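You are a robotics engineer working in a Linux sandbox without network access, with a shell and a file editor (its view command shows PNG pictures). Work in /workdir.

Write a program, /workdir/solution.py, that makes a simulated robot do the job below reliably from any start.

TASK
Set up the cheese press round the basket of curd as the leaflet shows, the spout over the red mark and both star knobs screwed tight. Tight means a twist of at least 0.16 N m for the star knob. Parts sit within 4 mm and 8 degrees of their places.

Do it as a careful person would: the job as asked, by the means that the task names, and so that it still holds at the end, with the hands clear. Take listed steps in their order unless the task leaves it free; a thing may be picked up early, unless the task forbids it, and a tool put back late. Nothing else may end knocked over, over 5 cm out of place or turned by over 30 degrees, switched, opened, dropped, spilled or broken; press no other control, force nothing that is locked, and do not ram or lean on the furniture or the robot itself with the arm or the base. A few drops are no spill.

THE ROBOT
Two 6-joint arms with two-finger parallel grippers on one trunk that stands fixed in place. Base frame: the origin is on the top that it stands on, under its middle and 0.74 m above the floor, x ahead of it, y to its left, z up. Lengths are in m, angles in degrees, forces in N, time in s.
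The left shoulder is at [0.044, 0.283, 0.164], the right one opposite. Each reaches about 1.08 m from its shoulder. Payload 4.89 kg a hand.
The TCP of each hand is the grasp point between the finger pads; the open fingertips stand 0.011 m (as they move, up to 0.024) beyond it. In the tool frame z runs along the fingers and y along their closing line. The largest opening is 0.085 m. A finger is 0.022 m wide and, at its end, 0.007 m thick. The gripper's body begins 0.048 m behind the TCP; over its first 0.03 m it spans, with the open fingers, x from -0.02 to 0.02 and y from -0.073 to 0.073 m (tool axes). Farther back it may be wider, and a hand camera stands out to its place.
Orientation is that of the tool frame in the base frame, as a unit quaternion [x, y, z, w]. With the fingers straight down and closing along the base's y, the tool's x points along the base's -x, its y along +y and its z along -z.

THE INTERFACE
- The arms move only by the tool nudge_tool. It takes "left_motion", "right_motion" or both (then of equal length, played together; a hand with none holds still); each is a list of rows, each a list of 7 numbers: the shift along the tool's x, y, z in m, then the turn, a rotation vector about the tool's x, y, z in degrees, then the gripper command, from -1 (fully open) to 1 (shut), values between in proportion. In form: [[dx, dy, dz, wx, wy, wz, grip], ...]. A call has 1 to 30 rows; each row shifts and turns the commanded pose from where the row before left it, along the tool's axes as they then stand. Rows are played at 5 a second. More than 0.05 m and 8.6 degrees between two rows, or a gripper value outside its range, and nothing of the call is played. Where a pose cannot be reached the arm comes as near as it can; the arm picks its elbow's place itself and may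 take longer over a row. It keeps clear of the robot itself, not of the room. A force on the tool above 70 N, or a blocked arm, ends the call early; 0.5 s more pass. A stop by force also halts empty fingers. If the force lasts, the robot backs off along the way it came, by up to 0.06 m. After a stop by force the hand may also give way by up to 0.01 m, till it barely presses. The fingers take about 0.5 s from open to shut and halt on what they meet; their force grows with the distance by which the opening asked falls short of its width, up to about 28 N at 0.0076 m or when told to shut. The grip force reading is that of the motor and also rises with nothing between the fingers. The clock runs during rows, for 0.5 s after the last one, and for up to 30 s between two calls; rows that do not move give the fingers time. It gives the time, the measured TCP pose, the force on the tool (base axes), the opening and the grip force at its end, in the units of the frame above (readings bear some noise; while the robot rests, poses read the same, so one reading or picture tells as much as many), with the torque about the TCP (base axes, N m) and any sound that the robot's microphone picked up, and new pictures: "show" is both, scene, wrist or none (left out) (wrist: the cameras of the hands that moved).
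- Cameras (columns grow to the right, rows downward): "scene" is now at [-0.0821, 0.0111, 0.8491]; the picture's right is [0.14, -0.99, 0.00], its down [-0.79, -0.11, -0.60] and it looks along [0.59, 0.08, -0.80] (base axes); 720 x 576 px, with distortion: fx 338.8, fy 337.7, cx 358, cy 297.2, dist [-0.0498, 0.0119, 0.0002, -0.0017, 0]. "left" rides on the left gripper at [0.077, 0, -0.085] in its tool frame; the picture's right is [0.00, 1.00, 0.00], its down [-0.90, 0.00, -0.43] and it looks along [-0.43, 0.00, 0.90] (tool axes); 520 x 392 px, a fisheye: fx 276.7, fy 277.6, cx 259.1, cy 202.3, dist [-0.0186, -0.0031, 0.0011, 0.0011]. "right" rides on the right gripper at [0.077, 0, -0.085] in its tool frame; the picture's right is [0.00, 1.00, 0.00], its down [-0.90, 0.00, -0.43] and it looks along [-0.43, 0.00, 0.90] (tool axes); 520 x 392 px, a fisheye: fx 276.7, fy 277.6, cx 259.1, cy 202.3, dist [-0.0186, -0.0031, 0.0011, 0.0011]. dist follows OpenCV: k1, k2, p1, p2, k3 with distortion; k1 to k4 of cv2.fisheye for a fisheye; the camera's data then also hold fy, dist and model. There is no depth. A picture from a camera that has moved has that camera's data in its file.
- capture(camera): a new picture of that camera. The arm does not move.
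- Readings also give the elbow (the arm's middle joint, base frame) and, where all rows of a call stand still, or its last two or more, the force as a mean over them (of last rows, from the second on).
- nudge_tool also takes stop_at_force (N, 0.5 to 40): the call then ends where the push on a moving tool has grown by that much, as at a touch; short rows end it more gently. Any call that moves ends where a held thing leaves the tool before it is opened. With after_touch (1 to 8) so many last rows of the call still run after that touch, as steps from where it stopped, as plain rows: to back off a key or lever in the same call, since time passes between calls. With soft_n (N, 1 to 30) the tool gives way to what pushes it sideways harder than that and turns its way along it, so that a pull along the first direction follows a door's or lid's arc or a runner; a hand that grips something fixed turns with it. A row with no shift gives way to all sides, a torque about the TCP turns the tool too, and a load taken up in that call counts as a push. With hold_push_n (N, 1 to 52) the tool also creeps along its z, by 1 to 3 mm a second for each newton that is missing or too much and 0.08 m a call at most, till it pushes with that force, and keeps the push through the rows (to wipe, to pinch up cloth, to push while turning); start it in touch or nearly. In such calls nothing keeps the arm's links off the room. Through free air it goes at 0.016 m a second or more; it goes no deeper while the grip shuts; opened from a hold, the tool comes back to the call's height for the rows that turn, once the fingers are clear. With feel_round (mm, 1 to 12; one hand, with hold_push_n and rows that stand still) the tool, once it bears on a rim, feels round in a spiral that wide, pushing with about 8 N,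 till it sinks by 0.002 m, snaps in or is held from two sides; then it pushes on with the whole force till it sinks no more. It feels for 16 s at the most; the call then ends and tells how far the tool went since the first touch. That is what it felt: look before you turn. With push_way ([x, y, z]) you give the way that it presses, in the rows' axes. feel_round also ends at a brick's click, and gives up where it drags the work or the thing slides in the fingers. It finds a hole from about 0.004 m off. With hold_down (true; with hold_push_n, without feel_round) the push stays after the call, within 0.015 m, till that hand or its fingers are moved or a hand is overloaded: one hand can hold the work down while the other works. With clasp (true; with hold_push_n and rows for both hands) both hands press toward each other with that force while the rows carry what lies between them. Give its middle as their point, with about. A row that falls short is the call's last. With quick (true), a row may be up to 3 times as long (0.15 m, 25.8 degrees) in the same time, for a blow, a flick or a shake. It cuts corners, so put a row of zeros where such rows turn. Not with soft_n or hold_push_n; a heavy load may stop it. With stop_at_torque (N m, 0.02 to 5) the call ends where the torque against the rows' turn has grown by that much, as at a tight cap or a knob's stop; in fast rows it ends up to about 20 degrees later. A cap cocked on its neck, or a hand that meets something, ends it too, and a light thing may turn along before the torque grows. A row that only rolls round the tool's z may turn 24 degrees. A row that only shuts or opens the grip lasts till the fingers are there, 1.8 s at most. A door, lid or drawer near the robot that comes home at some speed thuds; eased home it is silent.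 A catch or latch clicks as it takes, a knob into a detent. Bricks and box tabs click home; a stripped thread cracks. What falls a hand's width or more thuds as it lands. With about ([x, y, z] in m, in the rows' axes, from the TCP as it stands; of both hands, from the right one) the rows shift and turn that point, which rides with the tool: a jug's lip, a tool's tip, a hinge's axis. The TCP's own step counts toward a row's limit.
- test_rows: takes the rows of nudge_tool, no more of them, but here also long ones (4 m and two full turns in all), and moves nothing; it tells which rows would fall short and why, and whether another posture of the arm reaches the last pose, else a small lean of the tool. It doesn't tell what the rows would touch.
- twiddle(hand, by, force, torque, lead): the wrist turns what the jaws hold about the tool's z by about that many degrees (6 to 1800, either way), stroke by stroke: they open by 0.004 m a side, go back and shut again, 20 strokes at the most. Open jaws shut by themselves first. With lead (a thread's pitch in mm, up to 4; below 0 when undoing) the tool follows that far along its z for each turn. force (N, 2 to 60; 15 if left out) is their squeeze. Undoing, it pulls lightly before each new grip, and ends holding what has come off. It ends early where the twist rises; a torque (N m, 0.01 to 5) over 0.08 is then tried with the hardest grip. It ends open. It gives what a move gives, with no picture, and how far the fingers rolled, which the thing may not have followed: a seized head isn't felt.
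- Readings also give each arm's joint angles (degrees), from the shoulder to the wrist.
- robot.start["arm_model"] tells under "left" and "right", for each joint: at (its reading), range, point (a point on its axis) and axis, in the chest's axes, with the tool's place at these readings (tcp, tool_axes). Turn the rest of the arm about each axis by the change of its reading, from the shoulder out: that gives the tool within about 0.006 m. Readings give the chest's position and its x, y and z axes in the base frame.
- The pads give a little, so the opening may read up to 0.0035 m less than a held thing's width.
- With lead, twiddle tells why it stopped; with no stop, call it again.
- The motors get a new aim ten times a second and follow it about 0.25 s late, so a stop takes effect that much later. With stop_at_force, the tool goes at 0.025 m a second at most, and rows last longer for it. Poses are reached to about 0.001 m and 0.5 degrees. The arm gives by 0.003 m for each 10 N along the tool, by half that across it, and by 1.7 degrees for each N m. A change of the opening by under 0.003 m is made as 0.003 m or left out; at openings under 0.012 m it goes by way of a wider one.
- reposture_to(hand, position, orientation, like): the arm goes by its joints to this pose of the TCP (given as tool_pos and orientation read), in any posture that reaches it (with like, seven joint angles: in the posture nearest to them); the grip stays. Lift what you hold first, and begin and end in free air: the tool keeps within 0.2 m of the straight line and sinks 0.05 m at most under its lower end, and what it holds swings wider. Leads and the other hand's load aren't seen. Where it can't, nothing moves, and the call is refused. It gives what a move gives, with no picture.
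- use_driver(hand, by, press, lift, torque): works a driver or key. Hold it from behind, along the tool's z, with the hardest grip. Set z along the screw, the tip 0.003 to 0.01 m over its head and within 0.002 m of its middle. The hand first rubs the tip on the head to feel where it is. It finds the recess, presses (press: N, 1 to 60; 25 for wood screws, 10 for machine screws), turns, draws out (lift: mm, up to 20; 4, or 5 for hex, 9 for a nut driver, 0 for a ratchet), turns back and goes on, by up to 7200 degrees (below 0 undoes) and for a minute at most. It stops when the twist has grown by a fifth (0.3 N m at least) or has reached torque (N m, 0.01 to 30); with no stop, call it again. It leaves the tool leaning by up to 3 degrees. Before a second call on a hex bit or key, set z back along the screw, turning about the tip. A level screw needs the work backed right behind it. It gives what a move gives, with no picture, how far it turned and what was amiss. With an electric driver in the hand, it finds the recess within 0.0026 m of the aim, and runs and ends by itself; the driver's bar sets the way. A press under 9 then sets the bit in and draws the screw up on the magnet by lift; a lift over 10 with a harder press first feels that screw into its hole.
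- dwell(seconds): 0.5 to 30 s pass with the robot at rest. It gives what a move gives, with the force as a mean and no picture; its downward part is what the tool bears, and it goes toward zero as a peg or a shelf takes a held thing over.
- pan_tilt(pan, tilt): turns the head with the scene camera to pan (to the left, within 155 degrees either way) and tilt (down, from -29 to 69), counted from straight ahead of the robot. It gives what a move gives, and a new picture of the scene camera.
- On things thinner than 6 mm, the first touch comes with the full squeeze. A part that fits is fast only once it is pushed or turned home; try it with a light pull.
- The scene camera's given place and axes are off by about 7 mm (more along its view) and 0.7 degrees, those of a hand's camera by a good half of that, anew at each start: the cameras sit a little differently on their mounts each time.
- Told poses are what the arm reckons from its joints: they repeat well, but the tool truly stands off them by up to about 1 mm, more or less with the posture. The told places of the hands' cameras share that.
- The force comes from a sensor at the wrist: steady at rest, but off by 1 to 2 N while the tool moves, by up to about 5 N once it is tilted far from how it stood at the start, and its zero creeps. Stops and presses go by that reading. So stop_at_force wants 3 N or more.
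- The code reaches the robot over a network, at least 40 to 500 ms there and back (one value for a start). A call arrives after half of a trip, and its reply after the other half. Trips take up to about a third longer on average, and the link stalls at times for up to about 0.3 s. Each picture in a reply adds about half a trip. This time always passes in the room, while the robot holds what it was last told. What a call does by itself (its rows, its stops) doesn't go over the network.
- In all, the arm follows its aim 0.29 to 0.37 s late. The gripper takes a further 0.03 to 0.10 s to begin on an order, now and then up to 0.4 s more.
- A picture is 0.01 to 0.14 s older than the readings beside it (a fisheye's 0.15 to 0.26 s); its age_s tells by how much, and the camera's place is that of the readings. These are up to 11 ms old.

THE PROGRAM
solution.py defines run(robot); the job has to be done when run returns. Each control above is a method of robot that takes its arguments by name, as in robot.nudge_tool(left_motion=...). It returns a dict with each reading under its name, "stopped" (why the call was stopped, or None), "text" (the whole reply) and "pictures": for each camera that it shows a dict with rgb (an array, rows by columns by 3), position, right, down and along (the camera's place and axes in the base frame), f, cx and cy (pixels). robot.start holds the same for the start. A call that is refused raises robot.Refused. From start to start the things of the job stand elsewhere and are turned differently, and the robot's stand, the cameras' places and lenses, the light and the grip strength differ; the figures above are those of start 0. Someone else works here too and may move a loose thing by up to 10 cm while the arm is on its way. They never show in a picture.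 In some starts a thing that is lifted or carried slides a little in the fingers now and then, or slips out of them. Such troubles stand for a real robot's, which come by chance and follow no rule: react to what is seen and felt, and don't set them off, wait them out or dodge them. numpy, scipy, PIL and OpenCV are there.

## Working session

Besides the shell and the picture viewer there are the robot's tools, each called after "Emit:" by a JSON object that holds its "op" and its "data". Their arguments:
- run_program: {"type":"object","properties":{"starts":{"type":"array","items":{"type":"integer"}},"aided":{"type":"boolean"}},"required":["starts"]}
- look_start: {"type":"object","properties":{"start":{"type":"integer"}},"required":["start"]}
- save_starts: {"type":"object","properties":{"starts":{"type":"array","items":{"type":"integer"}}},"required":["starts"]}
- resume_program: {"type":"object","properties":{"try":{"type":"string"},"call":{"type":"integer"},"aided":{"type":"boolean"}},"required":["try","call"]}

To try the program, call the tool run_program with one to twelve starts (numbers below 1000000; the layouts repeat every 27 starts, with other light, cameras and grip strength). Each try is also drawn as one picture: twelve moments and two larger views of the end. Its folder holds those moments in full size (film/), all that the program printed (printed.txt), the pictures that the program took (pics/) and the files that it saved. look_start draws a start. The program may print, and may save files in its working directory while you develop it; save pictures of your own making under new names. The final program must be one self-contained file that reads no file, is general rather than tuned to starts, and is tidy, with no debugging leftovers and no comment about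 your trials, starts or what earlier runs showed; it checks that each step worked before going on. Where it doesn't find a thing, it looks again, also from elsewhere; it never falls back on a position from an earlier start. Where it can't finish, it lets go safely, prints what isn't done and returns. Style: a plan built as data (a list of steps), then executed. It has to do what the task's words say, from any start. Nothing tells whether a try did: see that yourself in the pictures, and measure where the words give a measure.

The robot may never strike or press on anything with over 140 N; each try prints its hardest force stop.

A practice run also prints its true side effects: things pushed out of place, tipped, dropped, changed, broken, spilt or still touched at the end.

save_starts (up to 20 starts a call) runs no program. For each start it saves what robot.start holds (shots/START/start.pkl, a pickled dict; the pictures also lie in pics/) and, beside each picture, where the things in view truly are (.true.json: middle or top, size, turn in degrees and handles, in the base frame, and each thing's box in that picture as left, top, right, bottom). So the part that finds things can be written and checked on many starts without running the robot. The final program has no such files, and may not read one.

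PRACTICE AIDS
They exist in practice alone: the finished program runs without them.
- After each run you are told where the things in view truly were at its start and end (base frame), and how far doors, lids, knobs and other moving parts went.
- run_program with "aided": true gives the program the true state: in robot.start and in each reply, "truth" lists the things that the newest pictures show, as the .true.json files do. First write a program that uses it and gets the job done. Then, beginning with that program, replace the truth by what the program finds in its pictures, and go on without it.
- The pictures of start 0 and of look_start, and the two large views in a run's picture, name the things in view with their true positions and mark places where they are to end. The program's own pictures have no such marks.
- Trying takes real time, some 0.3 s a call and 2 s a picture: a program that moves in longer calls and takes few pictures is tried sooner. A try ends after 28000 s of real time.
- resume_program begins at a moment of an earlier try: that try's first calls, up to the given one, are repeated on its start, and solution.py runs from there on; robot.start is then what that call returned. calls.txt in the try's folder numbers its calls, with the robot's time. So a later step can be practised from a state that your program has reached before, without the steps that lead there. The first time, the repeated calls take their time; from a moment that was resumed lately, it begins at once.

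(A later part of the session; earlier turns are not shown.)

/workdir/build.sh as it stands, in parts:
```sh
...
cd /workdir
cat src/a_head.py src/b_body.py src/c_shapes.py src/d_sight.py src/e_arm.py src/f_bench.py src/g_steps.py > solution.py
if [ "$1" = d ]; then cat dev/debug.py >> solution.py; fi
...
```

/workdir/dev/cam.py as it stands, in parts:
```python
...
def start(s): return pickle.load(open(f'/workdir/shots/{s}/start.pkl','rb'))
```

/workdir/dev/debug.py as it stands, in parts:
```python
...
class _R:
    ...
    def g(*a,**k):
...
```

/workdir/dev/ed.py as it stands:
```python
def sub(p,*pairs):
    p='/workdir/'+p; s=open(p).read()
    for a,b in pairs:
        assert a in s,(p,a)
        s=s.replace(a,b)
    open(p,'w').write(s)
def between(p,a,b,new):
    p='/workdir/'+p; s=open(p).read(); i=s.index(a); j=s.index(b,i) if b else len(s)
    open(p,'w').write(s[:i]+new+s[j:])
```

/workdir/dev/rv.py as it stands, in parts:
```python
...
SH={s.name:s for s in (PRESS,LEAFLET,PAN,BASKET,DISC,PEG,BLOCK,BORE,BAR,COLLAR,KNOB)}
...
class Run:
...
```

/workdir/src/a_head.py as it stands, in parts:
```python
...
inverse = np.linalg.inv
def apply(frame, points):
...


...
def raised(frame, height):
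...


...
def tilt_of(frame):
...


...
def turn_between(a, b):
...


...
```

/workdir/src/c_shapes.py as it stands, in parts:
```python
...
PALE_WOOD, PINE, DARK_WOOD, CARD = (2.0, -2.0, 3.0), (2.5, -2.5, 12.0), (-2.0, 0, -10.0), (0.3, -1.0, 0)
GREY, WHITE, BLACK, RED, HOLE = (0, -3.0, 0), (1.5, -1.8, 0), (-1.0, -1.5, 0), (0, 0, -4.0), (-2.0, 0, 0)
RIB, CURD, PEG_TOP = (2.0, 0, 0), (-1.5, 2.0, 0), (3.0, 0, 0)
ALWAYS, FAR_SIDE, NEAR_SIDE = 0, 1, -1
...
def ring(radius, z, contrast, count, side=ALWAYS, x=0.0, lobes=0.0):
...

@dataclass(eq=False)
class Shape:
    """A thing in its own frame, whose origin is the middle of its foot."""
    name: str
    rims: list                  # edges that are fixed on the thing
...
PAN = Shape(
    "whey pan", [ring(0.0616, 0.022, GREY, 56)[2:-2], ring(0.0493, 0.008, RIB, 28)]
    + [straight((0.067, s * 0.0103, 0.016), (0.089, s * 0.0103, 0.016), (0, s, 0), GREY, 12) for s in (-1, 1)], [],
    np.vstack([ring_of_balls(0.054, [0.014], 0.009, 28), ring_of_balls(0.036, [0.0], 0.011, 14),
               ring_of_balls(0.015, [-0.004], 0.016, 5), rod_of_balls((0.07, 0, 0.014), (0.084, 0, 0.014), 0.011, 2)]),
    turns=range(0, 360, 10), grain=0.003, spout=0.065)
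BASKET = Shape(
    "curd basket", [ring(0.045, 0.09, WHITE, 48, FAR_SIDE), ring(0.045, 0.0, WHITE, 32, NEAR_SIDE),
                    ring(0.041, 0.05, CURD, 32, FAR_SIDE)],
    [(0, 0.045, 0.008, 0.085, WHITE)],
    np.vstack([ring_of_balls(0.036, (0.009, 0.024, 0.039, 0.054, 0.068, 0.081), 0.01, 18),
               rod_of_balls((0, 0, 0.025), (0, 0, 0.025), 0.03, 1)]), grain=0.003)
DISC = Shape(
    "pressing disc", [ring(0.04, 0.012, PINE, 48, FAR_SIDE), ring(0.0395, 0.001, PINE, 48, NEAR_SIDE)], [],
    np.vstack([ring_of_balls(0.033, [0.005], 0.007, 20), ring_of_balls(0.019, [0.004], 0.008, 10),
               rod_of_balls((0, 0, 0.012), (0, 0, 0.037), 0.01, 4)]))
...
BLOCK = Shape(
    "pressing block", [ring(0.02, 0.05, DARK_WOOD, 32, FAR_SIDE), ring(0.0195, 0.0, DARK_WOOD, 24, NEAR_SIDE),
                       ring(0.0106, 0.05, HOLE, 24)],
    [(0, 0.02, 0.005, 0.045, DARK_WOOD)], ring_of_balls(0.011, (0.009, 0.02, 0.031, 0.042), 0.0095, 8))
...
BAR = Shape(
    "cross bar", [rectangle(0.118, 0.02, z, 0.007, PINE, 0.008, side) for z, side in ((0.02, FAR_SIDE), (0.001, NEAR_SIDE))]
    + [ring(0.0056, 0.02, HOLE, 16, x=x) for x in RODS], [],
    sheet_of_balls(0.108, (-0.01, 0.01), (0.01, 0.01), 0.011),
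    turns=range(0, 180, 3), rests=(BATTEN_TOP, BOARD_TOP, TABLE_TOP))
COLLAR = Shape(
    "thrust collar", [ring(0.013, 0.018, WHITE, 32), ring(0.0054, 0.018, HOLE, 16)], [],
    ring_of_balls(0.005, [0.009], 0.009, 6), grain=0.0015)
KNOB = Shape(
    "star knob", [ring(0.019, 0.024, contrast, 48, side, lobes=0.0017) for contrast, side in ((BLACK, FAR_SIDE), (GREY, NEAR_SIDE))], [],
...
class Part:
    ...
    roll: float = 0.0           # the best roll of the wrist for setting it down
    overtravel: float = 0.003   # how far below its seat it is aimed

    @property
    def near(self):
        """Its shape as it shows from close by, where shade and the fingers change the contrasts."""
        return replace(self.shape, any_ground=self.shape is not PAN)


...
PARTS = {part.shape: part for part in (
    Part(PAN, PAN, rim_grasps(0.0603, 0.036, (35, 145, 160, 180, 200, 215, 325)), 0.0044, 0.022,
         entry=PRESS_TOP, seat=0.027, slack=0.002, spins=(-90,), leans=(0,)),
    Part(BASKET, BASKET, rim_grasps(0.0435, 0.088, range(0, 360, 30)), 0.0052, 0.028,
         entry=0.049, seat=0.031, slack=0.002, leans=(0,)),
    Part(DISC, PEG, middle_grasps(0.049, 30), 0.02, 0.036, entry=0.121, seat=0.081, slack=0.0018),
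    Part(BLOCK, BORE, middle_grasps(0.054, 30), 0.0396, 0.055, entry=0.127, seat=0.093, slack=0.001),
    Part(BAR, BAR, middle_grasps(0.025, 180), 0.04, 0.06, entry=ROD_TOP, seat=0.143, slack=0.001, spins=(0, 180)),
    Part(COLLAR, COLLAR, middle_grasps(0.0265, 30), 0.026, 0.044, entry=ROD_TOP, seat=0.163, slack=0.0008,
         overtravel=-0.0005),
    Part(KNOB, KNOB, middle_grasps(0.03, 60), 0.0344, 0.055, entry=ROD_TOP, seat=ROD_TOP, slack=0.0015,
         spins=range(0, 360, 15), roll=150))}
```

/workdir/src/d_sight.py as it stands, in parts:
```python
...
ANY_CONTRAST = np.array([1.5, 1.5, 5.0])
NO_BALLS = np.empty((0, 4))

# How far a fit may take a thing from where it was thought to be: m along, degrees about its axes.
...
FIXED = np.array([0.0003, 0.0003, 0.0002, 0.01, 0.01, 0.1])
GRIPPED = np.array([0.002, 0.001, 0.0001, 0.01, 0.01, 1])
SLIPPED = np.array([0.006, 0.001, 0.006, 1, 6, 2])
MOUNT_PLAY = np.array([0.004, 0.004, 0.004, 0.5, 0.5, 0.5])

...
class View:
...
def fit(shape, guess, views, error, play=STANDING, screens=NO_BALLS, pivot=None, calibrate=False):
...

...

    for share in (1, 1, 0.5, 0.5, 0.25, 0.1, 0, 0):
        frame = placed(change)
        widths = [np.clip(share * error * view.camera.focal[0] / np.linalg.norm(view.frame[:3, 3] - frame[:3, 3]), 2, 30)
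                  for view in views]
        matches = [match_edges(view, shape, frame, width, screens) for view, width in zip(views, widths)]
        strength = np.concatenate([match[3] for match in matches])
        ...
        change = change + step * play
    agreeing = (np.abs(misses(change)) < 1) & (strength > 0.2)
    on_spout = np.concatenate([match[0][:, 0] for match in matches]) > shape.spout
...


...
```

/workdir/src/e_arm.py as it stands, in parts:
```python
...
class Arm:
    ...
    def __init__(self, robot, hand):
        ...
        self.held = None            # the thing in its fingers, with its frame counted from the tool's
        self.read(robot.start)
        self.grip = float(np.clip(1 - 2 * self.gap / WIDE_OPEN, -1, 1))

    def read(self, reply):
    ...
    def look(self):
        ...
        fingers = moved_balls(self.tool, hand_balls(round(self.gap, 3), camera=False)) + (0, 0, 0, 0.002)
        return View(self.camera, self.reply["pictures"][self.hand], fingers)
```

```bash
cd /workdir/dev; cat > u1.py <<'E'
from ed import *
sub('src/c_shapes.py',
('''    turns=range(0, 360, 10), grain=0.003, spout=0.065)''','''    turns=range(0, 360, 10), grain=0.003, spout=0.065)'''),
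('''

@dataclass(eq=False)
class Part:''','''

def close_up(shape, *rims):
    """A shape as it shows from close by, where shade and the fingers change its contrasts."""
    return replace(shape, rims=list(rims) or shape.rims, any_ground=True)


CLOSE_UP = {
    PAN: PAN, BASKET: close_up(BASKET), BAR: close_up(BAR),
    DISC: close_up(DISC, ring(0.04, 0.012, PINE, 48, FAR_SIDE), ring(0.0394, 0.012, PINE, 36, NEAR_SIDE),
                   ring(0.0394, 0.001, PINE, 36, NEAR_SIDE), ring(0.009, 0.046, PEG_TOP, 24)),
    BLOCK: close_up(BLOCK, ring(0.0202, 0.05, DARK_WOOD, 32, FAR_SIDE), ring(0.0192, 0.0, DARK_WOOD, 24, NEAR_SIDE),
                    ring(0.0106, 0.05, HOLE, 24)),
    COLLAR: close_up(COLLAR, ring(0.0129, 0.018, WHITE, 32, FAR_SIDE), ring(0.0125, 0.0, WHITE, 32, NEAR_SIDE),
                     ring(0.0055, 0.018, HOLE, 16)),
    KNOB: close_up(KNOB, ring(0.0189, 0.024, BLACK, 48, lobes=0.0017), ring(0.0189, 0.0135, BLACK, 48, NEAR_SIDE, lobes=0.0017))}


@dataclass(eq=False)
class Part:'''),
('''    overtravel: float = 0.003   # how far below its seat it is aimed

    @property
    def near(self):
        """Its shape as it shows from close by, where shade and the fingers change the contrasts."""
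        return replace(self.shape, any_ground=self.shape is not PAN)
''','''    overtravel: float = 0.008   # how far below its seat it is aimed
    leeway: float = 0.009       # how far from its seat's height it may seem to stop, and still be in
    wide: bool = False          # whether it may tip in the fingers
'''),
('''spins=(-90,), leans=(0,)),''','''spins=(-90,), leans=(0,), leeway=0.002, wide=True),'''),
('''seat=0.031, slack=0.002, leans=(0,)),''','''seat=0.031, slack=0.002, leans=(0,), wide=True),'''),
('''seat=0.143, slack=0.001, spins=(0, 180)),''','''seat=0.143, slack=0.001,
         spins=(0, 180), wide=True),'''),
('''spins=range(0, 360, 15), roll=150))}''','''spins=range(0, 360, 15), roll=150, leeway=0.006))}'''),
)
sub('src/d_sight.py',
('''GRIPPED = np.array([0.002, 0.001, 0.0001, 0.01, 0.01, 1])
SLIPPED = np.array([0.006, 0.001, 0.006, 1, 6, 2])
''','''GRIPPED = np.array([0.001, 0.001, 0.00001, 0.01, 0.01, 1])
SLIDING = np.array([0.00001, 0.001, 0.004, 0.01, 0.01, 1])
TIPPING = np.array([0.006, 0.001, 0.006, 1, 6, 2])
'''),
('''    for share in (1, 1, 0.5, 0.5, 0.25, 0.1, 0, 0):
        frame = placed(change)
        widths = [np.clip(share * error * view.camera.focal[0] / np.linalg.norm(view.frame[:3, 3] - frame[:3, 3]), 2, 30)
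                  for view in views]
''','''    scales = np.array([view.camera.focal[0] / np.linalg.norm(view.frame[:3, 3] - guess[:3, 3]) for view in views])
    allowed = np.maximum(1, EDGE_ERROR * scales)
    for share in (1, 1, 0.5, 0.5, 0.25, 0.1, 0, 0):
        frame = placed(change)
        widths = np.clip(share * error * scales, 2 * allowed, 30)
'''),
('''    agreeing = (np.abs(misses(change)) < 1) & (strength > 0.2)''',
 '''    agreeing = (np.abs(misses(change)) < np.repeat(allowed, [len(match[0]) for match in matches])) & (strength > 0.2)'''),
('''NO_BALLS = np.empty((0, 4))
''','''EDGE_ERROR = 0.0006     # how far a true edge may lie from a shape's
NO_BALLS = np.empty((0, 4))
'''),
)
sub('src/e_arm.py',
('''        self.read(robot.start)
''','''        self.read(robot.start)
        self.eye = apply(inverse(self.tool), robot.start["pictures"][hand]["position"])
'''),
('''        return View(self.camera, self.reply["pictures"][self.hand], fingers)''',
 '''        return View(self.camera, {**self.reply["pictures"][self.hand], "position": apply(self.tool, self.eye)}, fingers)'''))
E
python3 u1.py
cat v0.py | head -40
cat > w1.py <<'E'
exec(open('rv.py').read().split("if __name__")[0])
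import re
def truths(R):
    o={}
    for l in open(R.dir+'/printed.txt'):
        m=re.match(r'\[(\d+) \d+\]       T (.*?) (\[.*?\]) (\S+) (\S+) (\[.*\])',l)
        if m: o.setdefault(m[2],[]).append((int(m[1]),eval(m[3]),eval(m[4]),eval(m[5]),eval(m[6])))
    return o
H={'whey pan':.011,'curd basket':.045,'pressing disc':.023,'pressing block':.025,'cross bar':.01,'thrust collar':.009,'star knob':.012}
for rn in sys.argv[1:]:
  R=Run(rn); seen=set(); last=-99;k=0; TR=truths(R); eye=None
  for f in R.fits:
    if 'pivot' in f['k'] and f['n'] not in seen:
        seen.add(f['n']); v=R.view(f['views'][-1],f['mount']); T=f['k']['pivot']; sh=SH[f['shape']]
        if f['n']>last+12: G=inverse(T)@f['guess']; k=0; print(rn,f['n'],sh.name)
        last=f['n']; k+=1
        if k>4: continue
        near=CLOSE_UP[sh]; g=T@G
        def d(s): 
            D=inverse(T)@s.frame; return '%s r%s q%.2f'%(((D-G)[:3,3]*1000).round(1),turn_between(np.eye(4),D@inverse(G)).round(1),s.quality)
        a=fit(near,g,[v],.002,GRIPPED,pivot=T)
        b=max((fit(near,raised(g,-z),[v],.002,SLIDING,pivot=T) for z in (0,.004,.008,.012)),key=lambda s:s.quality)
        c=fit(near,b.frame,[v],.006,TIPPING,pivot=T)
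        t=[t for t in TR[sh.name] if t[0]==f['n']]
        tt=''
        if t:
            t=min(t,key=lambda t:np.linalg.norm(t[1]-g[:3,3])); off=(.0155,0,H[sh.name]) if sh is PAN else (0,0,H[sh.name])
            tt='T %s tilt %s tool %.1f'%((T[:3,:3].T@(t[1]-apply(g,off))*1000).round(1),t[3],180-tilt_of(T))
        print('   ',f['n'],'G',d(a),'| S',d(b),('| X '+d(c)) if PARTS[sh].wide else '',tt)
E
python3 w1.py 21.0 21.1 21.3 21.4 2>&1 | sed 's/  */ /g'
```

```text
import sys,time,pickle
for f in ('a_head','b_body','c_shapes','d_sight'): exec(compile(open(f'/workdir/src/{f}.py').read(),f,'exec'))
from cam import truth,start,save
np.set_printoptions(legacy='1.25',precision=4,suppress=True,linewidth=160)
def tool_of(r,h):
    T=np.eye(4); T[:3,:3]=Rotation.from_quat(r[h+'_orientation']).as_matrix(); T[:3,3]=r[h+'_tool_pos']; return T
def body(r):
    b=[]
    for h in SIDE:
        T=tool_of(r,h); j=np.delete(r[h+'_joint angles'],2)
        b+=[arm_balls(h,j),moved_balls(T,hand_balls(round(r[h+'_finger_gap'],3)))]
    return np.vstack(b)
def overlay(view,items,s=2,img=None):
    if img is None: img=cv2.resize(view.rgb.astype(np.uint8),None,fx=s,fy=s,interpolation=cv2.INTER_CUBIC)
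    for shape,frame in items:
        pts,found,across,st,_=match_edges(view,shape,frame,2,NO_BALLS)
        if not len(pts): continue
        q=view.pixels(apply(frame,pts)); ok=(abs(((q-found)*across).sum(1))<1)&(st>.2)
        for p,o in zip((q+.5)*s-.5,ok): cv2.circle(img,tuple(int(v*16) for v in p),16,(0,255,0) if o else (255,0,255),-1,cv2.LINE_AA,4)
    return img
def desc(s): return '(%.4f,%.4f,%.4f,%.1f) q%.2f s%.2f'%(*s.frame[:3,3],yaw_of(s.frame),s.quality,s.shown)
21.0 44 whey pan
 44 G [0.1 1.1 0. ] r[-0. 0. 1.8] q0.64 | S [ 0.2 -0.5 3.4] r[-0. -0. 0.2] q0.64 | X [-0. 0.9 1.5] r[-0.7 0. 1.2] q0.83 T [1.1 0.9 1.4] tilt 1 tool 0.3
 48 G [1. 0.6 0. ] r[-0. -0. 1.8] q0.68 | S [ 0.8 -0.5 2.9] r[-0. -0. 0.7] q0.84 | X [0.8 0.2 1.9] r[-0.7 0.1 1. ] q0.83 T [2.3 1.8 2. ] tilt 0 tool 0.8
21.0 65 curd basket
 65 G [-0.8 1.9 0. ] r[-0. -0. -0.4] q0.87 | S [-0.8 1.8 0.2] r[-0. -0. -1.] q0.85 | X [-1.2 1.8 0.2] r[ 0. -0.5 -1. ] q0.87 T [0.3 0.7 0.1] tilt 1 tool 0.2
 69 G [0.8 1.8 0. ] r[-0. 0. 0.4] q0.52 | S [0.7 1.6 6.7] r[-0. -0. 0.9] q0.93 | X [0.5 1.9 6.7] r[-0.5 -0. 0.9] q0.93 T [1.8 1.6 6.8] tilt 1 tool 0.4
21.0 105 pressing disc
 105 G [ 0.6 -0.8 0. ] r[ 0. -0. 0.] q0.60 | S [ 0. -0.8 0.8] r[0. 0. 0.] q0.61 T [ 0. -0.3 -0.4] tilt 1 tool 0.1
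 108 G [ 0.1 -0.4 0. ] r[ 0. -0. 0.] q0.55 | S [ 0. -0.4 0.2] r[ 0. -0. 0.] q0.60 T [ 0.4 0.2 -0.7] tilt 1 tool 0.3
21.0 125 pressing block
 125 G [ 0.7 -1. 0. ] r[-0. -0. -0.] q0.79 | S [ 0. -1.1 0.9] r[ 0. -0. -0.] q0.86 T [-0.1 0.2 -0.4] tilt 0 tool 0.3
 128 G [ 0.1 -0.4 0. ] r[ 0. -0. -0.] q0.80 | S [-0. -0.4 0.2] r[ 0. -0. -0.] q0.84 T [ 0.2 0.2 -0.2] tilt 0 tool 0.2
21.0 145 cross bar
 145 G [-0.3 -0.5 0. ] r[0. 0. 0.2] q0.72 | S [-0. -0.5 0.3] r[ 0. -0. 0.2] q0.74 | X [-0.3 -0.5 0.2] r[0.1 0.2 0.2] q0.70 T [ 0.7 -0.4 -0.3] tilt 0 tool 0.3
 148 G [-0.8 1.3 0. ] r[-0. -0. -0.2] q0.35 | S [0. 0.4 5.3] r[-0. 0. 0.2] q0.56 | X [0.3 0.4 6.2] r[0. 0.5 0.2] q0.60 T [ 0.6 -0.3 4.7] tilt 0 tool 0.4
21.0 167 thrust collar
 167 G [0.4 0.7 0. ] r[ 0. -0. 0.] q0.86 | S [0. 0.7 0.5] r[ 0. -0. 0.] q0.88 T [ 0.5 -0.4 -0.8] tilt 0 tool 0.2
 170 G [ 0.3 -0. 0. ] r[ 0. -0. -0.] q0.83 | S [-0.4 -0. 1.1] r[ 0. 0. -0.] q0.90 T [ 0.6 -0.3 -0.8] tilt 3 tool 2.9
 177 G [ 0.4 -0.1 0. ] r[ 0. -0. -0.] q0.84 | S [-0.2 -0.1 0.9] r[ 0. -0. -0.] q0.85 T [0.3 0.4 0. ] tilt 4 tool 3.4
 183 G [ 0.3 -0.1 0. ] r[ 0. -0. -0.] q0.86 | S [-0.4 -0.1 1. ] r[ 0. 0. -0.] q0.90 T [ 0.6 -0. -0.3] tilt 3 tool 2.9
21.0 222 thrust collar
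 222 G [ 0.2 -0.9 0. ] r[ 0. -0. -0.] q0.95 | S [-0. -0.9 0.4] r[ 0. -0. -0.] q0.95 T [ 0.4 0.2 -1.2] tilt 0 tool 0.2
 225 G [-0.3 -0.1 -0. ] r[ 0. -0. -0.] q0.81 | S [-0. -0.2 -0.4] r[ 0. -0. -0.] q0.81 T [ 0.2 -0. -0.1] tilt 1 tool 0.4
21.0 246 star knob
 246 G [-0.2 -0.6 0. ] r[-0. 0. 0.3] q0.79 | S [-0. -0.6 -0.1] r[-0. -0. 0.4] q0.72 T [-1.3 0.2 -0.7] tilt 1 tool 0.2
 249 G [ 2. -0. 0.] r[-0. 0. 0.] q0.52 | S [-0. -0.3 3.8] r[-0. -0. 0.] q0.82 T [-0.7 -0. 2.4] tilt 0 tool 0.3
 261 G [ 2.1 -0.2 0. ] r[-0. 0. 0.1] q0.61 | S [ 0. -0.4 3.1] r[ 0. -0. 0.1] q0.70 T [-1.3 0.3 1.3] tilt 11 tool 14.8
 273 G [2.4 0.7 0. ] r[-0. 0. -0.7] q0.44 | S [-0. -0.1 4.4] r[ 0. -0. 0.2] q0.72 T [-1.5 -0.3 2.8] tilt 22 tool 22.7
21.0 386 star knob
 386 G [-0. -0.3 0. ] r[0. 0. 0.3] q0.69 | S [-0. -0.3 0.1] r[0. 0. 0.4] q0.67 T [-1. 0.2 -0.2] tilt 0 tool 0.2
 389 G [ 0.4 -0.3 0. ] r[-0. 0. 0.] q0.78 | S [-0. -0.2 0.6] r[-0. -0. 0.2] q0.78 T [-0.7 -0.2 -0.2] tilt 0 tool 0.1
 401 G [ 0.8 -0.2 0. ] r[-0. 0. 0.2] q0.66 | S [-1.7 -0.1 3.1] r[0. 0. 0.7] q0.72 T [-1.3 0.4 -0.2] tilt 12 tool 12.3
 413 G [ 0.7 -0.4 0. ] r[-0. -0. 0.2] q0.66 | S [ 0. -0.4 0.9] r[ 0. -0. 0.5] q0.69 T [-1.2 0.3 -0.4] tilt 8 tool 12.3
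21.0 442 star knob
 442 G [ 0. -0.2 0. ] r[ 0. -0. -0.2] q0.75 | S [-0. -0.2 0. ] r[ 0. -0. -0.2] q0.75 T [ 0.6 0. -1.8] tilt 10 tool 21.1
21.0 471 star knob
 471 G [ 1.1 -0.4 0. ] r[0. 0. 0.8] q0.60 | S [ 0. -0.5 1.2] r[-0. -0. 0.2] q0.60 T [-0.3 -0.4 -1. ] tilt 0 tool 0.1
21.0 487 star knob
 487 G [4.6 0.2 0. ] r[-0. 0. 1.3] q0.33 | S [ 0. -0.6 6.2] r[ 0. -0. 0.3] q0.66 T [ 0.6 -0. 4. ] tilt 0 tool 0.4
21.0 503 star knob
 503 G [ 1.4 -0.6 0. ] r[0. 0. 0.7] q0.53 | S [ 0. -0.8 1.5] r[-0. -0. 0.3] q0.53 T [ 0.1 0.2 -0.3] tilt 0 tool 0.3
21.0 519 star knob
 519 G [ 1.3 -0.7 0. ] r[-0. 0. 0.7] q0.63 | S [ 0. -0.8 1.4] r[-0. -0. 0.4] q0.58 T [-0. -0.3 0.2] tilt 0 tool 0.4
21.0 540 star knob
 540 G [ 0.8 -0.5 0. ] r[-0. 0. 0.7] q0.60 | S [ 0. -0.6 0.8] r[-0. -0. 0.4] q0.60 T [-0.6 -0.6 -0.5] tilt 0 tool 0.2
21.0 560 star knob
 560 G [ 4.9 -0.3 0. ] r[-0. 0. 0.6] q0.44 | S [-0.1 -1. 5.5] r[ 0. -0. 0.2] q0.61 T [-0.6 -0. 4.2] tilt 0 tool 0.4
21.0 580 star knob
 580 G [ 0.8 -0.4 0. ] r[0. 0. 0.7] q0.57 | S [ 0. -0.6 0.8] r[ 0. -0. 0.5] q0.56 T [-0.7 -0.2 -0.4] tilt 0 tool 0.1
21.1 33 whey pan
 33 G [ 0.5 -1.7 0. ] r[0. 0. 0.7] q0.86 | S [ 0.3 -0.1 2. ] r[-0. -0. -0.3] q0.82 | X [ 0.5 -1.3 0.7] r[ 0.5 -0. 0.5] q0.84 T [ 0. -1. 1.2] tilt 0 tool 0.3
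 37 G [-0.2 -1.1 0. ] r[ 0. -0. 0.6] q0.76 | S [-0.3 -0.7 1.1] r[0. 0. 0.3] q0.83 | X [-0.3 -0.8 0.9] r[ 0.4 -0.1 0.3] q0.83 T [ 0.1 -0.8 0.5] tilt 1 tool 0.3
21.1 54 curd basket
 54 G [0.3 1.4 0. ] r[-0. -0. 0.1] q0.70 | S [0.3 1.4 0. ] r[-0. -0. 0.4] q0.74 | X [ 3.8 1. -0.1] r[0.6 2.2 0.3] q0.59 T [-0. 1.1 -0.2] tilt 0 tool 0.1
 58 G [ 0.8 1.5 -0. ] r[-0. -0. 0.4] q0.89 | S [ 0.8 1.6 -0.1] r[-0. -0. 1.1] q0.90 | X [ 0.7 1.6 -0.1] r[ 0.1 -0.3 1.2] q0.89 T [-0.1 1.7 0.4] tilt 0 tool 0.4
21.1 75 pressing disc
 75 G [-0.1 -0.1 0. ] r[-0. -0. -0.] q0.46 | S [-0. -0.1 0.1] r[-0. -0. 0.] q0.55 T [-0.4 0.3 -0. ] tilt 0 tool 0.2
 78 G [ 0.4 -0. -0. ] r[ 0. 0. -0.] q0.55 | S [ 0. -0.1 0.3] r[ 0. 0. -0.] q0.58 T [-0.7 -0.6 -0.4] tilt 0 tool 0.2
21.1 95 pressing block
 95 G [ 0.6 -0.2 0. ] r[-0. -0. -0.] q0.91 | S [-0. -0.3 0.7] r[ 0. -0. -0.] q0.93 T [-0.7 -0.4 -0.4] tilt 0 tool 0.2
 98 G [-0.1 0.1 0. ] r[-0. -0. 0.] q0.93 | S [-0. 0.1 -0. ] r[-0. -0. 0.] q0.93 T [-0.7 -0. -0.1] tilt 0 tool 0.0
21.1 115 cross bar
 115 G [ 0.3 -0.2 -0. ] r[0. 0. 0.] q0.88 | S [ 0. -0.1 -0.7] r[0. 0. 0.] q0.85 | X [ 0.2 -0.4 -0.3] r[ 1. -0. 0.] q0.85 T [ 0.3 -0.4 -0.7] tilt 3 tool 0.1
 118 G [-0.1 0.5 0. ] r[0. 0. 0.1] q0.67 | S [0. 0.5 0.3] r[0. 0. 0.1] q0.67 | X [0.1 0.4 0.7] r[0.4 0.7 0.1] q0.62 T [-0.2 0.5 -0.9] tilt 3 tool 0.3
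21.1 135 thrust collar
 135 G [ 0.4 -0.6 0. ] r[-0. -0. -0.] q0.95 | S [-0. -0.6 0.5] r[-0. -0. -0.] q0.97 T [-0. -0. 0.1] tilt 0 tool 0.1
 138 G [-0.3 0.2 0. ] r[-0. -0. 0.] q0.97 | S [-0. 0.2 -0.4] r[-0. -0. 0.] q0.97 T [-0.4 0.2 -0.3] tilt 0 tool 0.2
21.1 157 thrust collar
 157 G [ 0.8 -0.4 0. ] r[-0. -0. -0.] q0.98 | S [ 0. -0.4 1.2] r[-0. 0. -0.] q0.93 T [-0.5 -0.3 -0.4] tilt 0 tool 0.3
 160 G [-0.2 0.3 0. ] r[ 0. -0. 0.] q0.98 | S [-0. 0.3 -0.3] r[ 0. -0. 0.] q0.98 T [-0.5 0.2 -0.2] tilt 3 tool 3.4
 165 G [-0.2 0.4 0. ] r[ 0. -0. 0.] q0.98 | S [-0. 0.4 -0.2] r[ 0. -0. 0.] q0.98 T [-0.7 0.1 -0.6] tilt 3 tool 3.4
 171 G [0.1 0.3 0. ] r[ 0. -0. 0.] q1.00 | S [-0. 0.3 0.2] r[ 0. -0. 0.] q1.00 T [-0.2 0.5 0.1] tilt 3 tool 3.4
21.1 188 star knob
 188 G [0.1 0.4 0. ] r[-0. -0. -0.6] q0.85 | S [-0. 0.4 0.2] r[ 0. -0. -0.5] q0.81 T [-1.6 0.3 0.3] tilt 1 tool 0.4
 191 G [ 1.3 -0.2 0. ] r[-0. 0. -0.4] q0.55 | S [-0. -1. 2.5] r[ 0. -0. -0.4] q0.70 T [-1.9 -0.2 2.3] tilt 0 tool 0.3
 203 G [ 1.1 -0.2 0. ] r[-0. 0. 0.2] q0.55 | S [-1.7 -1. 4.3] r[ 0. -0. 0.9] q0.66 T [-1.5 -0.2 2.1] tilt 9 tool 12.0
 215 G [1.3 0.1 0. ] r[-0. 0. -0.8] q0.40 | S [-2.5 -1. 6.8] r[ 0. -0. 1.] q0.65 T [-2.1 -0.2 4.4] tilt 10 tool 12.1
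21.1 277 star knob
 277 G [-0.3 -0.3 -0. ] r[ 0. -0. 0.6] q0.85 | S [-0. -0. -0.5] r[ 0. -0. -0.1] q0.85 T [ 3. 0.8 -3.4] tilt 19 tool 25.0
 282 G [ 0. -0.3 -0. ] r[ 0. -0. 0.5] q0.83 | S [ 0. -0.3 -0. ] r[ 0. -0. 0.5] q0.83 T [ 2.8 0.6 -3.5] tilt 19 tool 25.0
 288 G [-0.2 -0.1 -0. ] r[ 0. -0. 0.2] q0.85 | S [ 0. -0.1 -0.3] r[ 0. -0. 0.1] q0.85 T [ 3.4 0.8 -3.5] tilt 19 tool 25.0
 294 G [-0.4 -0.2 -0. ] r[ 0. -0. -0.2] q0.81 | S [-0. -0.2 -0.6] r[ 0. -0. -0.3] q0.81 
21.1 329 star knob
 329 G [ 0.2 -0.1 0. ] r[ 0. -0. -0.1] q0.79 | S [-0. -0.1 0.5] r[ 0. -0. -0.2] q0.81 T [ 1.8 1. -1.8] tilt 19 tool 25.3
21.1 356 star knob
 356 G [ 1.3 -0.1 0. ] r[-0. -0. -0.6] q0.43 | S [-0. -0.2 3.5] r[-0. 0. -0.7] q0.75 T [-1.5 -0.2 4. ] tilt 0 tool 0.3
 359 G [ 2.1 -0.3 0. ] r[-0. 0. -0.4] q0.49 | S [-0. -0.8 4.1] r[ 0. 0. -0.4] q0.76 T [-0.7 0.2 4.1] tilt 0 tool 0.2
 364 G [ 1.4 -0.3 0. ] r[-0. -0. -0.1] q0.33 | S [-2.6 -1.2 7.9] r[0. 0. 0.9] q0.79 T [-1.1 -0.5 4.4] tilt 13 tool 12.4
 369 G [1.7 0.3 0. ] r[-0. 0. -0.6] q0.47 | S [-2.3 -0.8 7.4] r[ 0. -0. 1.] q0.71 T [-1.1 -0. 4. ] tilt 17 tool 17.0
21.1 475 star knob
 475 G [ 1.6 -0.3 0. ] r[ 0. 0. -0.3] q0.52 | S [-0. 0.2 3.8] r[-0. 0. -0.7] q0.70 T [-1. 0.2 4.1] tilt 1 tool 0.2
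 478 G [ 2.8 -0.7 0. ] r[ 0. -0. 1.2] q0.34 | S [-1.9 -1.1 10.6] r[ 0. -0. 0.5] q0.79 T [-1.1 -0.5 8.2] tilt 10 tool 9.3
 483 G [ 2.9 -0.1 0. ] r[-0. -0. 0.3] q0.37 | S [-3.1 -0.9 12. ] r[0. 0. 0.7] q0.78 T [-1.3 0.2 8.2] tilt 16 tool 15.0
 488 G [ 3.1 -0.5 0. ] r[-0. -0. 0.] q0.39 | S [-3.2 -1.3 12.5] r[0. 0. 0.6] q0.75 T [-1.3 -0.4 7.8] tilt 16 tool 15.4
21.1 559 star knob
 559 G [ 0.1 -0.1 0. ] r[-0. 0. 0.2] q0.86 | S [-0. -0. 0.2] r[-0. -0. 0.] q0.88 T [-0.6 -0.4 -0.3] tilt 0 tool 0.1
 562 G [ 0.1 -0.8 0. ] r[-0. 0. -0.1] q0.71 | S [-0. -0.8 0.3] r[-0. 0. 0.] q0.73 T [-0.8 -0.2 -0.7] tilt 0 tool 0.1
 567 G [-0.4 -0.3 0. ] r[-0. 0. -0.4] q0.74 | S [-2.3 -0.7 3.3] r[0. 0. 0.5] q0.73 T [-0.7 0. -0.5] tilt 16 tool 16.5
 573 G [-0.3 -0.6 0. ] r[ 0. 0. -0.2] q0.76 | S [-2.3 -1.1 3.2] r[ 0. -0. 0.8] q0.71 
21.1 679 star knob
 679 G [ 1.1 -0.6 0. ] r[0. 0. 0.6] q0.50 | S [-0. -0.1 2.8] r[-0. 0. -0.4] q0.63 T [-1.5 -0.2 3. ] tilt 0 tool 0.3
 682 G [ 0.7 -0.3 0. ] r[-0. 0. -0.8] q0.52 | S [-3.4 -1.3 7.3] r[0. 0. 0.6] q0.77 T [-2.3 -0.3 3.2] tilt 16 tool 16.3
21.1 695 star knob
 695 G [-0.2 0.2 0. ] r[ 0. -0. 0.5] q0.68 | S [-1.1 0.1 1.7] r[ 0. -0. 0.6] q0.65 T [ 1.5 1.1 -3. ] tilt 16 tool 16.4
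21.1 709 star knob
 709 G [-0.1 0.1 0. ] r[ 0. -0. -0.] q0.34 | S [-2.2 -0.5 6.7] r[ 0. -0. 1.] q0.69 T [0.2 0.1 3.1] tilt 15 tool 16.2
 714 G [-0.4 -0.3 -0. ] r[ 0. -0. -0.1] q0.42 | S [-1.3 -0.5 5.9] r[ 0. -0. 0.8] q0.75 T [-0.1 0. 2.9] tilt 18 tool 19.5
 719 G [-0.5 -0.1 -0. ] r[ 0. -0. -0.3] q0.47 | S [-1.3 -0.5 5.7] r[ 0. -0. 0.7] q0.65 T [-0.3 0.1 2.7] tilt 18 tool 19.0
 724 G [ 0.5 -0.2 0. ] r[ 0. -0. 0.4] q0.31 | S [-1.3 -0.3 5.1] r[ 0. -0. 0.] q0.71 T [0.6 0.5 1.1] tilt 16 tool 19.2
21.1 809 star knob
 809 G [-0.3 -0.2 0. ] r[-0. 0. -0.5] q0.84 | S [-0. -0.2 -0. ] r[-0. 0. -0.1] q0.74 T [-1.6 -0.3 -0.7] tilt 1 tool 0.3
 812 G [-0.3 -0.7 0. ] r[-0. 0. -0.2] q0.80 | S [-0. -0.8 -0.1] r[-0. 0. -0.1] q0.73 T [-1.3 0. -0.3] tilt 1 tool 0.2
 824 G [1.2 0.6 0. ] r[ 0. 0. -1.1] q0.46 | S [-3.3 -1.1 8.1] r[ 0. -0. 1.] q0.66 T [-2.8 0.1 6.4] tilt 13 tool 16.0
 829 G [1.1 0.4 0. ] r[ 0. 0. -1.2] q0.40 | S [-2.8 -1.5 7.6] r[ 0. -0. 1.] q0.75 T [-2.8 0.1 5.8] tilt 18 tool 20.6
21.1 994 star knob
 994 G [-0.1 -0.4 0. ] r[-0. 0. -0.2] q0.74 | S [-0. -0.3 -0. ] r[-0. 0. -0.1] q0.71 T [-1.5 -0.5 0.2] tilt 0 tool 0.2
 997 G [2. 0.3 0. ] r[-0. 0. -0.6] q0.47 | S [-0. -0.7 3.7] r[ 0. 0. -0.2] q0.67 T [-1.5 -0.5 3.3] tilt 0 tool 0.0
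 1009 G [ 1.3 -0.4 0. ] r[-0. 0. -0.6] q0.43 | S [-1.1 -1.1 4.3] r[ 0. -0. 0.6] q0.73 T [-0.7 -0.8 2.1] tilt 13 tool 15.9
 1014 G [ 1.3 -0.1 0. ] r[-0. 0. -0.8] q0.58 | S [-1.3 -1. 4.7] r[ 0. -0. 0.9] q0.72 T [-1.2 -0.5 2.3] tilt 17 tool 19.7
21.1 1126 star knob
 1126 G [0.2 0.2 0. ] r[-0. 0. -0.3] q0.72 | S [-0. 0.1 0.4] r[-0. -0. 0.1] q0.76 T [-0.5 0.1 -0.4] tilt 0 tool 0.3
 1129 G [-0.1 -1. 0. ] r[ 0. -0. -0.1] q0.80 | S [-0. -1.1 0. ] r[ 0. -0. -0.1] q0.73 T [-1.5 -0.3 -0.4] tilt 0 tool 0.3
21.3 33 whey pan
 33 G [-0.6 -0.9 0. ] r[0. 0. 1.4] q0.73 | S [-0.8 0.7 3.1] r[-0. -0. 0.8] q0.67 | X [-1.2 1.8 4.4] r[-1.4 -0.4 0.4] q0.81 T [-0.5 -1. 0.5] tilt 1 tool 0.0
 37 G [-1.3 -0.5 0. ] r[0. 0. 1.3] q0.80 | S [-1.3 -0.4 0.5] r[0. 0. 1.3] q0.80 | X [-1.4 -0.3 1.3] r[0.5 0.1 1.2] q0.80 T [-0.5 -1. 0.4] tilt 2 tool 1.1
 42 G [ 0.2 -2.6 0. ] r[ 0. -0. -0.3] q0.14 | S [-1.8 1.1 11.5] r[-0. -0. 1.8] q0.86 | X [-1.7 0.5 10.8] r[0.1 0. 2.1] q0.86 T [-0.5 -1.3 7.5] tilt 5 tool 2.3
 47 G [ 0. -3.3 0. ] r[ 0. -0. 0.1] q0.20 | S [-1.6 2. 10.9] r[-0. -0. 1.6] q0.79 | X [-1.7 1.5 10.4] r[-0.3 -0.8 1.8] q0.82 T [ 0.2 -1.4 6.8] tilt 2 tool 0.5
21.3 80 curd basket
 80 G [0.2 1.3 0. ] r[-0. 0. 0.1] q0.79 | S [0.1 1.3 0.2] r[0. 0. 0.2] q0.80 | X [0.4 1.4 0.1] r[-0.2 0.4 0.1] q0.75 T [-0.7 0.7 0.3] tilt 1 tool 0.3
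 84 G [0.1 2.3 0. ] r[-0. -0. 0.] q0.87 | S [ 0.1 2.3 -0. ] r[-0. -0. 0.1] q0.87 | X [-0.1 2.6 0.1] r[-0.4 -0. 0.1] q0.89 T [-0.6 1.5 0.3] tilt 1 tool 0.2
21.3 126 pressing disc
 126 G [ 1.2 -0.4 0. ] r[0. 0. 0.] q0.47 | S [-0.1 0.8 4.1] r[-0. -0. -0.] q0.67 T [0.4 0.2 3. ] tilt 0 tool 0.5
 129 G [1.4 1.1 0. ] r[-0. 0. -0.] q0.53 | S [0.1 0.6 4.3] r[-0. 0. -0.] q0.51 T [-0.3 -0.5 3.6] tilt 1 tool 0.8
21.3 146 pressing block
 146 G [0.9 0.4 0. ] r[-0. -0. 0.] q0.91 | S [-0. 0.4 1.1] r[ 0. -0. 0.] q0.92 T [-0.3 -0.3 -0. ] tilt 0 tool 0.2
 149 G [0.2 0.7 0. ] r[-0. -0. 0.] q0.82 | S [-0. 0.7 0.3] r[-0. -0. 0.] q0.84 T [-0.7 0.8 -0.5] tilt 1 tool 0.9
21.3 166 cross bar
 166 G [-0.4 0. 0. ] r[ 0. -0. 0.1] q0.86 | S [-0. 0. 0.5] r[ 0. -0. 0.1] q0.90 | X [-0.3 -0.1 0.1] r[ 0.5 -0.2 0.1] q0.90 T [-0.5 0.1 -0.3] tilt 0 tool 0.3
 169 G [-0.9 0.7 -0. ] r[-0. -0. 0.1] q0.88 | S [-0. 0.8 -0.1] r[-0. -0. 0.2] q0.67 | X [-1.7 2.2 -7.1] r[-1.2 -1.2 -0.1] q0.67 T [-0.2 0. -0.6] tilt 0 tool 0.1
21.3 186 thrust collar
 186 G [0.6 0.7 0. ] r[-0. -0. 0.] q1.00 | S [0. 0.7 1. ] r[-0. -0. 0.] q1.00 T [-0.7 0.3 0.2] tilt 0 tool 0.2
 189 G [0.3 0.9 0. ] r[-0. -0. 0.] q0.88 | S [-0. 0.9 0.5] r[-0. -0. 0.] q0.88 T [-0.4 -0.4 0.4] tilt 0 tool 0.3
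21.3 208 thrust collar
 208 G [0.2 0.6 0. ] r[-0. -0. 0.] q0.98 | S [-0. 0.6 0.4] r[-0. -0. 0.] q0.98 T [-1.2 0.4 -0.3] tilt 0 tool 0.3
 211 G [-0.6 0.6 0. ] r[-0. -0. 0.] q0.95 | S [-0. 0.6 -0.8] r[ 0. -0. 0.] q0.93 T [-1.4 -0.2 0.2] tilt 0 tool 0.2
21.3 229 star knob
 229 G [-0. 0.2 0. ] r[-0. 0. -0.2] q0.86 | S [-0. 0.1 0. ] r[-0. -0. -0.2] q0.86 T [-0.3 -0. -0.4] tilt 0 tool 0.3
 232 G [ 0.1 -0.3 0. ] r[-0. -0. 0.] q0.69 | S [-0. -0.3 0.3] r[-0. -0. 0.] q0.74 T [-0.9 0.1 -0.9] tilt 0 tool 0.0
 237 G [0.2 0.2 0. ] r[-0. -0. -0.] q0.78 | S [-0. 0.2 0.4] r[ 0. -0. -0.1] q0.84 T [-0.2 -0.2 -0.7] tilt 4 tool 4.2
 242 G [-0.3 -0.1 0. ] r[-0. -0. 0.1] q0.69 | S [-0. -0.1 -0.2] r[-0. -0. -0.] q0.76 T [-1.4 0.3 -1.2] tilt 4 tool 4.1
21.3 345 star knob
 345 G [0.5 0.3 0. ] r[-0. 0. -0.3] q0.83 | S [-0. 0.3 0.9] r[-0. 0. 0.] q0.86 T [-0.3 -0. -0.4] tilt 0 tool 0.3
 348 G [0.5 0. 0. ] r[-0. -0. 0.1] q0.74 | S [-0. 0.1 1. ] r[ 0. -0. 0.1] q0.79 T [-0.9 0.4 0.1] tilt 0 tool 0.4
 353 G [ 0.2 -0.1 0. ] r[-0. 0. 0.1] q0.66 | S [-0.7 0. 1.7] r[ 0. -0. 0.1] q0.78 T [-1.1 -0.4 -0.3] tilt 5 tool 5.3
 358 G [ 0.2 -0.2 0. ] r[-0. 0. -0.1] q0.64 | S [-0.4 -0.1 1.1] r[ 0. -0. -0.4] q0.78 T [-1. -0.4 -0.5] tilt 5 tool 5.1
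21.3 418 star knob
 418 G [-1.2 -0.4 -0. ] r[-0. -0. 0.4] q0.67 | S [-0. -0.1 -1.6] r[-0. -0. -0.2] q0.69 T [ 0.4 0.4 -4.3] tilt 6 tool 14.5
 423 G [-1.4 -0.2 -0. ] r[ 0. -0. 0.2] q0.63 | S [-1.2 -0.2 -0.3] r[ 0. -0. 0.2] q0.69 T [ 0.2 -0.3 -4.2] tilt 10 tool 18.3
 428 G [-1.4 -0.5 -0. ] r[-0. -0. 0.2] q0.72 | S [-1.2 -0.5 -0.4] r[0. 0. 0.] q0.72 T [ 0.7 0.1 -4.4] tilt 9 tool 18.0
 433 G [-1.3 -0.4 -0. ] r[ 0. -0. 0.2] q0.65 | S [-1.2 -0.4 -0.3] r[0. 0. 0.2] q0.68 T [ 0.5 0.2 -4.8] tilt 9 tool 18.1
21.3 470 star knob
 470 G [-0.4 0.3 0. ] r[-0. -0. 0.] q0.86 | S [-0. 0.2 -0.5] r[-0. 0. -0.2] q0.72 T [-1.4 -0.5 -0.3] tilt 1 tool 0.3
 473 G [-0.2 -0.1 0. ] r[-0. -0. 0.] q0.64 | S [ 0. -0.1 0.2] r[-0. -0. -0.] q0.83 T [-0.9 -0.4 -0.7] tilt 0 tool 0.1
21.3 495 star knob
 495 G [ 1.2 -0. 0. ] r[0. 0. 0.6] q0.53 | S [-0. 0.5 2.2] r[-0. 0. -0.1] q0.78 T [-0.7 -0.4 1.9] tilt 0 tool 0.3
 498 G [1.3 0.2 0. ] r[-0. 0. -0.5] q0.52 | S [-0. 0. 2.3] r[-0. -0. -0.2] q0.86 T [-0.9 0.2 2. ] tilt 0 tool 0.1
21.4 33 whey pan
 33 G [ 0.8 -1.3 0. ] r[ 0. -0. -1.] q0.67 | S [ 0.9 -2.1 0.6] r[ 0. -0. -0.9] q0.68 | X [ 0.7 -0.4 2.7] r[ 0.8 0.3 -1.6] q0.86 T [-0.4 -1.3 2.5] tilt 1 tool 0.3
 37 G [ 0.3 -1.5 0. ] r[ 0. 0. -0.8] q0.65 | S [ 0.6 -2.8 0.7] r[ 0. -0. -0.5] q0.57 | X [-0. -0.2 3.2] r[ 0.8 -0. -1.6] q0.82 T [-0.1 -0.8 3. ] tilt 0 tool 1.1
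21.4 61 curd basket
 61 G [0.6 2.1 0. ] r[-0. 0. 0.3] q0.92 | S [0.6 2. 0.2] r[0. 0. 0.7] q0.92 | X [0.7 2. 0.2] r[0.1 0.1 0.7] q0.91 T [0.2 1.8 0.3] tilt 0 tool 0.2
 65 G [0.1 3.1 0. ] r[-0. 0. 0.] q0.88 | S [0. 3. 0.2] r[0. 0. 0.] q0.88 | X [0.2 3. 0.2] r[0. 0.2 0. ] q0.89 T [0.1 1.4 0.5] tilt 0 tool 0.1
21.4 82 pressing disc
 82 G [-0.1 0.9 -0. ] r[-0. 0. -0.] q0.52 | S [ 0. 0.9 -0.3] r[-0. -0. -0.] q0.52 T [-0.1 -0. 0.2] tilt 1 tool 0.4
 85 G [ 0.4 1.1 -0. ] r[-0. 0. -0.] q0.50 | S [ 0. 1.2 -0.1] r[-0. 0. -0.] q0.52 T [ 0.3 0.6 -0.1] tilt 0 tool 0.0
21.4 102 pressing block
 102 G [ 0.6 0.8 -0. ] r[-0. -0. 0.] q0.93 | S [0. 0.8 0.7] r[-0. 0. 0.] q0.91 T [-0.9 -0.1 -0.1] tilt 1 tool 0.4
 105 G [-0.1 0.8 -0. ] r[-0. -0. 0.] q0.91 | S [-0. 0.8 -0.2] r[-0. -0. 0.] q0.91 T [-0.5 0.3 -0.2] tilt 1 tool 0.4
21.4 125 cross bar
 125 G [ 0.2 0.3 -0. ] r[-0. 0. -0.1] q0.42 | S [-0. 0.5 -2.4] r[ 0. -0. -0.3] q0.88 | X [-0.2 0.4 -2.4] r[ 0.2 0.1 -0.3] q0.86 T [-0.8 -0. -3. ] tilt 1 tool 0.3
 128 G [-0.4 1.2 -0. ] r[-0. 0. -0.3] q0.65 | S [-0. 1.3 -0.2] r[-0. -0. -0.3] q0.60 | X [ -2.6 1.3 -11.3] r[-0.3 -0.4 -0.2] q0.48 T [-0. 0.3 -0.1] tilt 0 tool 0.3
21.4 145 cross bar
 145 G [ 0.4 0.4 -0. ] r[-0. 0. -0.1] q0.61 | S [ 0. 0.6 -2.2] r[ 0. 0. -0.3] q0.90 | X [ 0. 0.5 -2.2] r[ 0.4 0.1 -0.3] q0.88 T [-0.7 -0.1 -2.7] tilt 1 tool 0.1
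 148 G [-0.4 1.2 -0. ] r[-0. 0. -0.2] q0.49 | S [-0. 1.1 -1.7] r[-0. -0. -0.1] q0.58 | X [ -3. 0.6 -15.6] r[-0.4 -6.2 0.2] q0.53 T [ 0.2 0. -1.8] tilt 0 tool 0.6
21.4 165 thrust collar
 165 G [-1.2 1.1 0. ] r[-0. -0. 0.] q0.93 | S [-0. 1.1 -1.5] r[-0. -0. 0.] q0.86 T [-1.5 0.6 -0. ] tilt 1 tool 0.2
 168 G [-0.5 0.9 -0. ] r[-0. -0. 0.] q0.95 | S [-0. 0.9 -0.8] r[-0. -0. 0.] q0.93 T [-0.2 -0.3 -0.8] tilt 0 tool 0.0
21.4 185 thrust collar
 185 G [0.1 0.9 0. ] r[-0. -0. 0.] q0.98 | S [-0. 0.9 0.1] r[-0. -0. 0.] q0.98 T [-0.6 -0. -0.1] tilt 0 tool 0.2
 188 G [-0.6 1.1 -0. ] r[-0. -0. 0.] q0.93 | S [-0. 1.1 -0.8] r[-0. -0. 0.] q0.91 T [-1. 0.6 -0.2] tilt 0 tool 0.1
21.4 208 star knob
 208 G [2. 0.7 0. ] r[-0. 0. -1.5] q0.52 | S [-0. 0.9 3.6] r[ 0. -0. -0.3] q0.83 T [-1.4 -0.2 3.3] tilt 0 tool 0.3
 211 G [1.6 0.2 0. ] r[-0. 0. 0.] q0.45 | S [-0. 0.1 3.5] r[-0. 0. -0.1] q0.75 T [-1.7 0.3 3.8] tilt 14 tool 14.4
21.4 224 star knob
 224 G [0. 0.1 0. ] r[-0. -0. 0.] q0.54 | S [-0. 0.1 -2.8] r[ 0. -0. 0.1] q0.68 T [ 1.5 -0.3 -4.6] tilt 10 tool 14.4
 229 G [-0.3 -0.1 -0. ] r[-0. -0. 0.1] q0.54 | S [-0. -0.1 -3.3] r[ 0. -0. -0.1] q0.61 T [ 1.4 -0.5 -4.8] tilt 19 tool 23.8
 235 G [-0.1 0.1 -0. ] r[-0. -0. 0.2] q0.55 | S [-0. 0.1 -3.1] r[ 0. -0. 0.1] q0.55 T [ 0.5 0.1 -4.8] tilt 19 tool 23.7
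 242 G [-0.2 0.1 -0. ] r[-0. -0. 0.1] q0.54 | S [-0. 0.2 -3.2] r[ 0. -0. -0.] q0.62 T [ 1.2 -0.6 -4.6] tilt 19 tool 23.3
21.4 265 star knob
 265 G [-0.2 -0. 0. ] r[ 0. -0. -0.1] q0.82 | S [-0. -0. -0.2] r[ 0. -0. 0.] q0.80 T [ 1.7 -0.4 -1.4] tilt 17 tool 23.5
 277 G [-0.1 -0.1 0. ] r[ 0. -0. -0.1] q0.84 | S [-0. -0.1 -0.1] r[ 0. -0. -0.1] q0.84 T [ 2. -0.8 -1.9] tilt 17 tool 23.7
 289 G [-0. -0.2 0. ] r[ 0. -0. -0.2] q0.86 | S [ 0. -0.2 0. ] r[ 0. -0. -0.2] q0.82 T [ 1.5 -0.1 -1.8] tilt 16 tool 23.3
 301 G [ 0.2 -0. 0. ] r[-0. 0. -0.1] q0.79 | S [-0. -0. 0.6] r[-0. -0. 0.1] q0.79 T [ 1.8 -0.2 -0.8] tilt 18 tool 23.4
21.4 353 star knob
 353 G [0.1 0.4 0. ] r[ 0. -0. -0.7] q0.54 | S [-3.4 -0.1 5.8] r[-0. 0. 0.4] q0.83 T [ 1.2 -0.3 0.8] tilt 22 tool 24.9
21.4 380 star knob
 380 G [-0.6 1.2 -0. ] r[ 0. -0. -0.4] q0.78 | S [-0. 1.2 -0.8] r[ 0. -0. -0.6] q0.78 T [-1.2 0.4 -1.1] tilt 1 tool 0.2
 383 G [-0.5 0.2 0. ] r[ 0. 0. -0.5] q0.81 | S [-0. 0.2 -0.4] r[ 0. 0. -0.5] q0.79 T [-0.9 -0.4 -0.6] tilt 0 tool 0.2
21.4 405 star knob
 405 G [-0.1 0.9 0. ] r[0. 0. 0.3] q0.80 | S [-0. 0.9 0.1] r[ 0. -0. 0.2] q0.80 T [-0.8 0. 0.1] tilt 0 tool 0.3
 408 G [-0.6 0.3 0. ] r[-0. 0. -0.1] q0.72 | S [-1.2 0.4 0.8] r[-0. -0. -0.1] q0.69 T [-1.2 -0.3 -0.3] tilt 17 tool 17.1
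 413 G [-0.6 0.3 0. ] r[-0. 0. -0.1] q0.69 | S [-1.2 0.3 0.8] r[ 0. -0. -0.] q0.69 T [-0.9 -0.6 -0.9] tilt 17 tool 17.0
 419 G [-0.4 -0. 0. ] r[-0. 0. -0.1] q0.72 | S [-1.2 0.1 1. ] r[ 0. -0. 0.] q0.71 T [-0.8 -0. -0.3] tilt 18 tool 17.6
```

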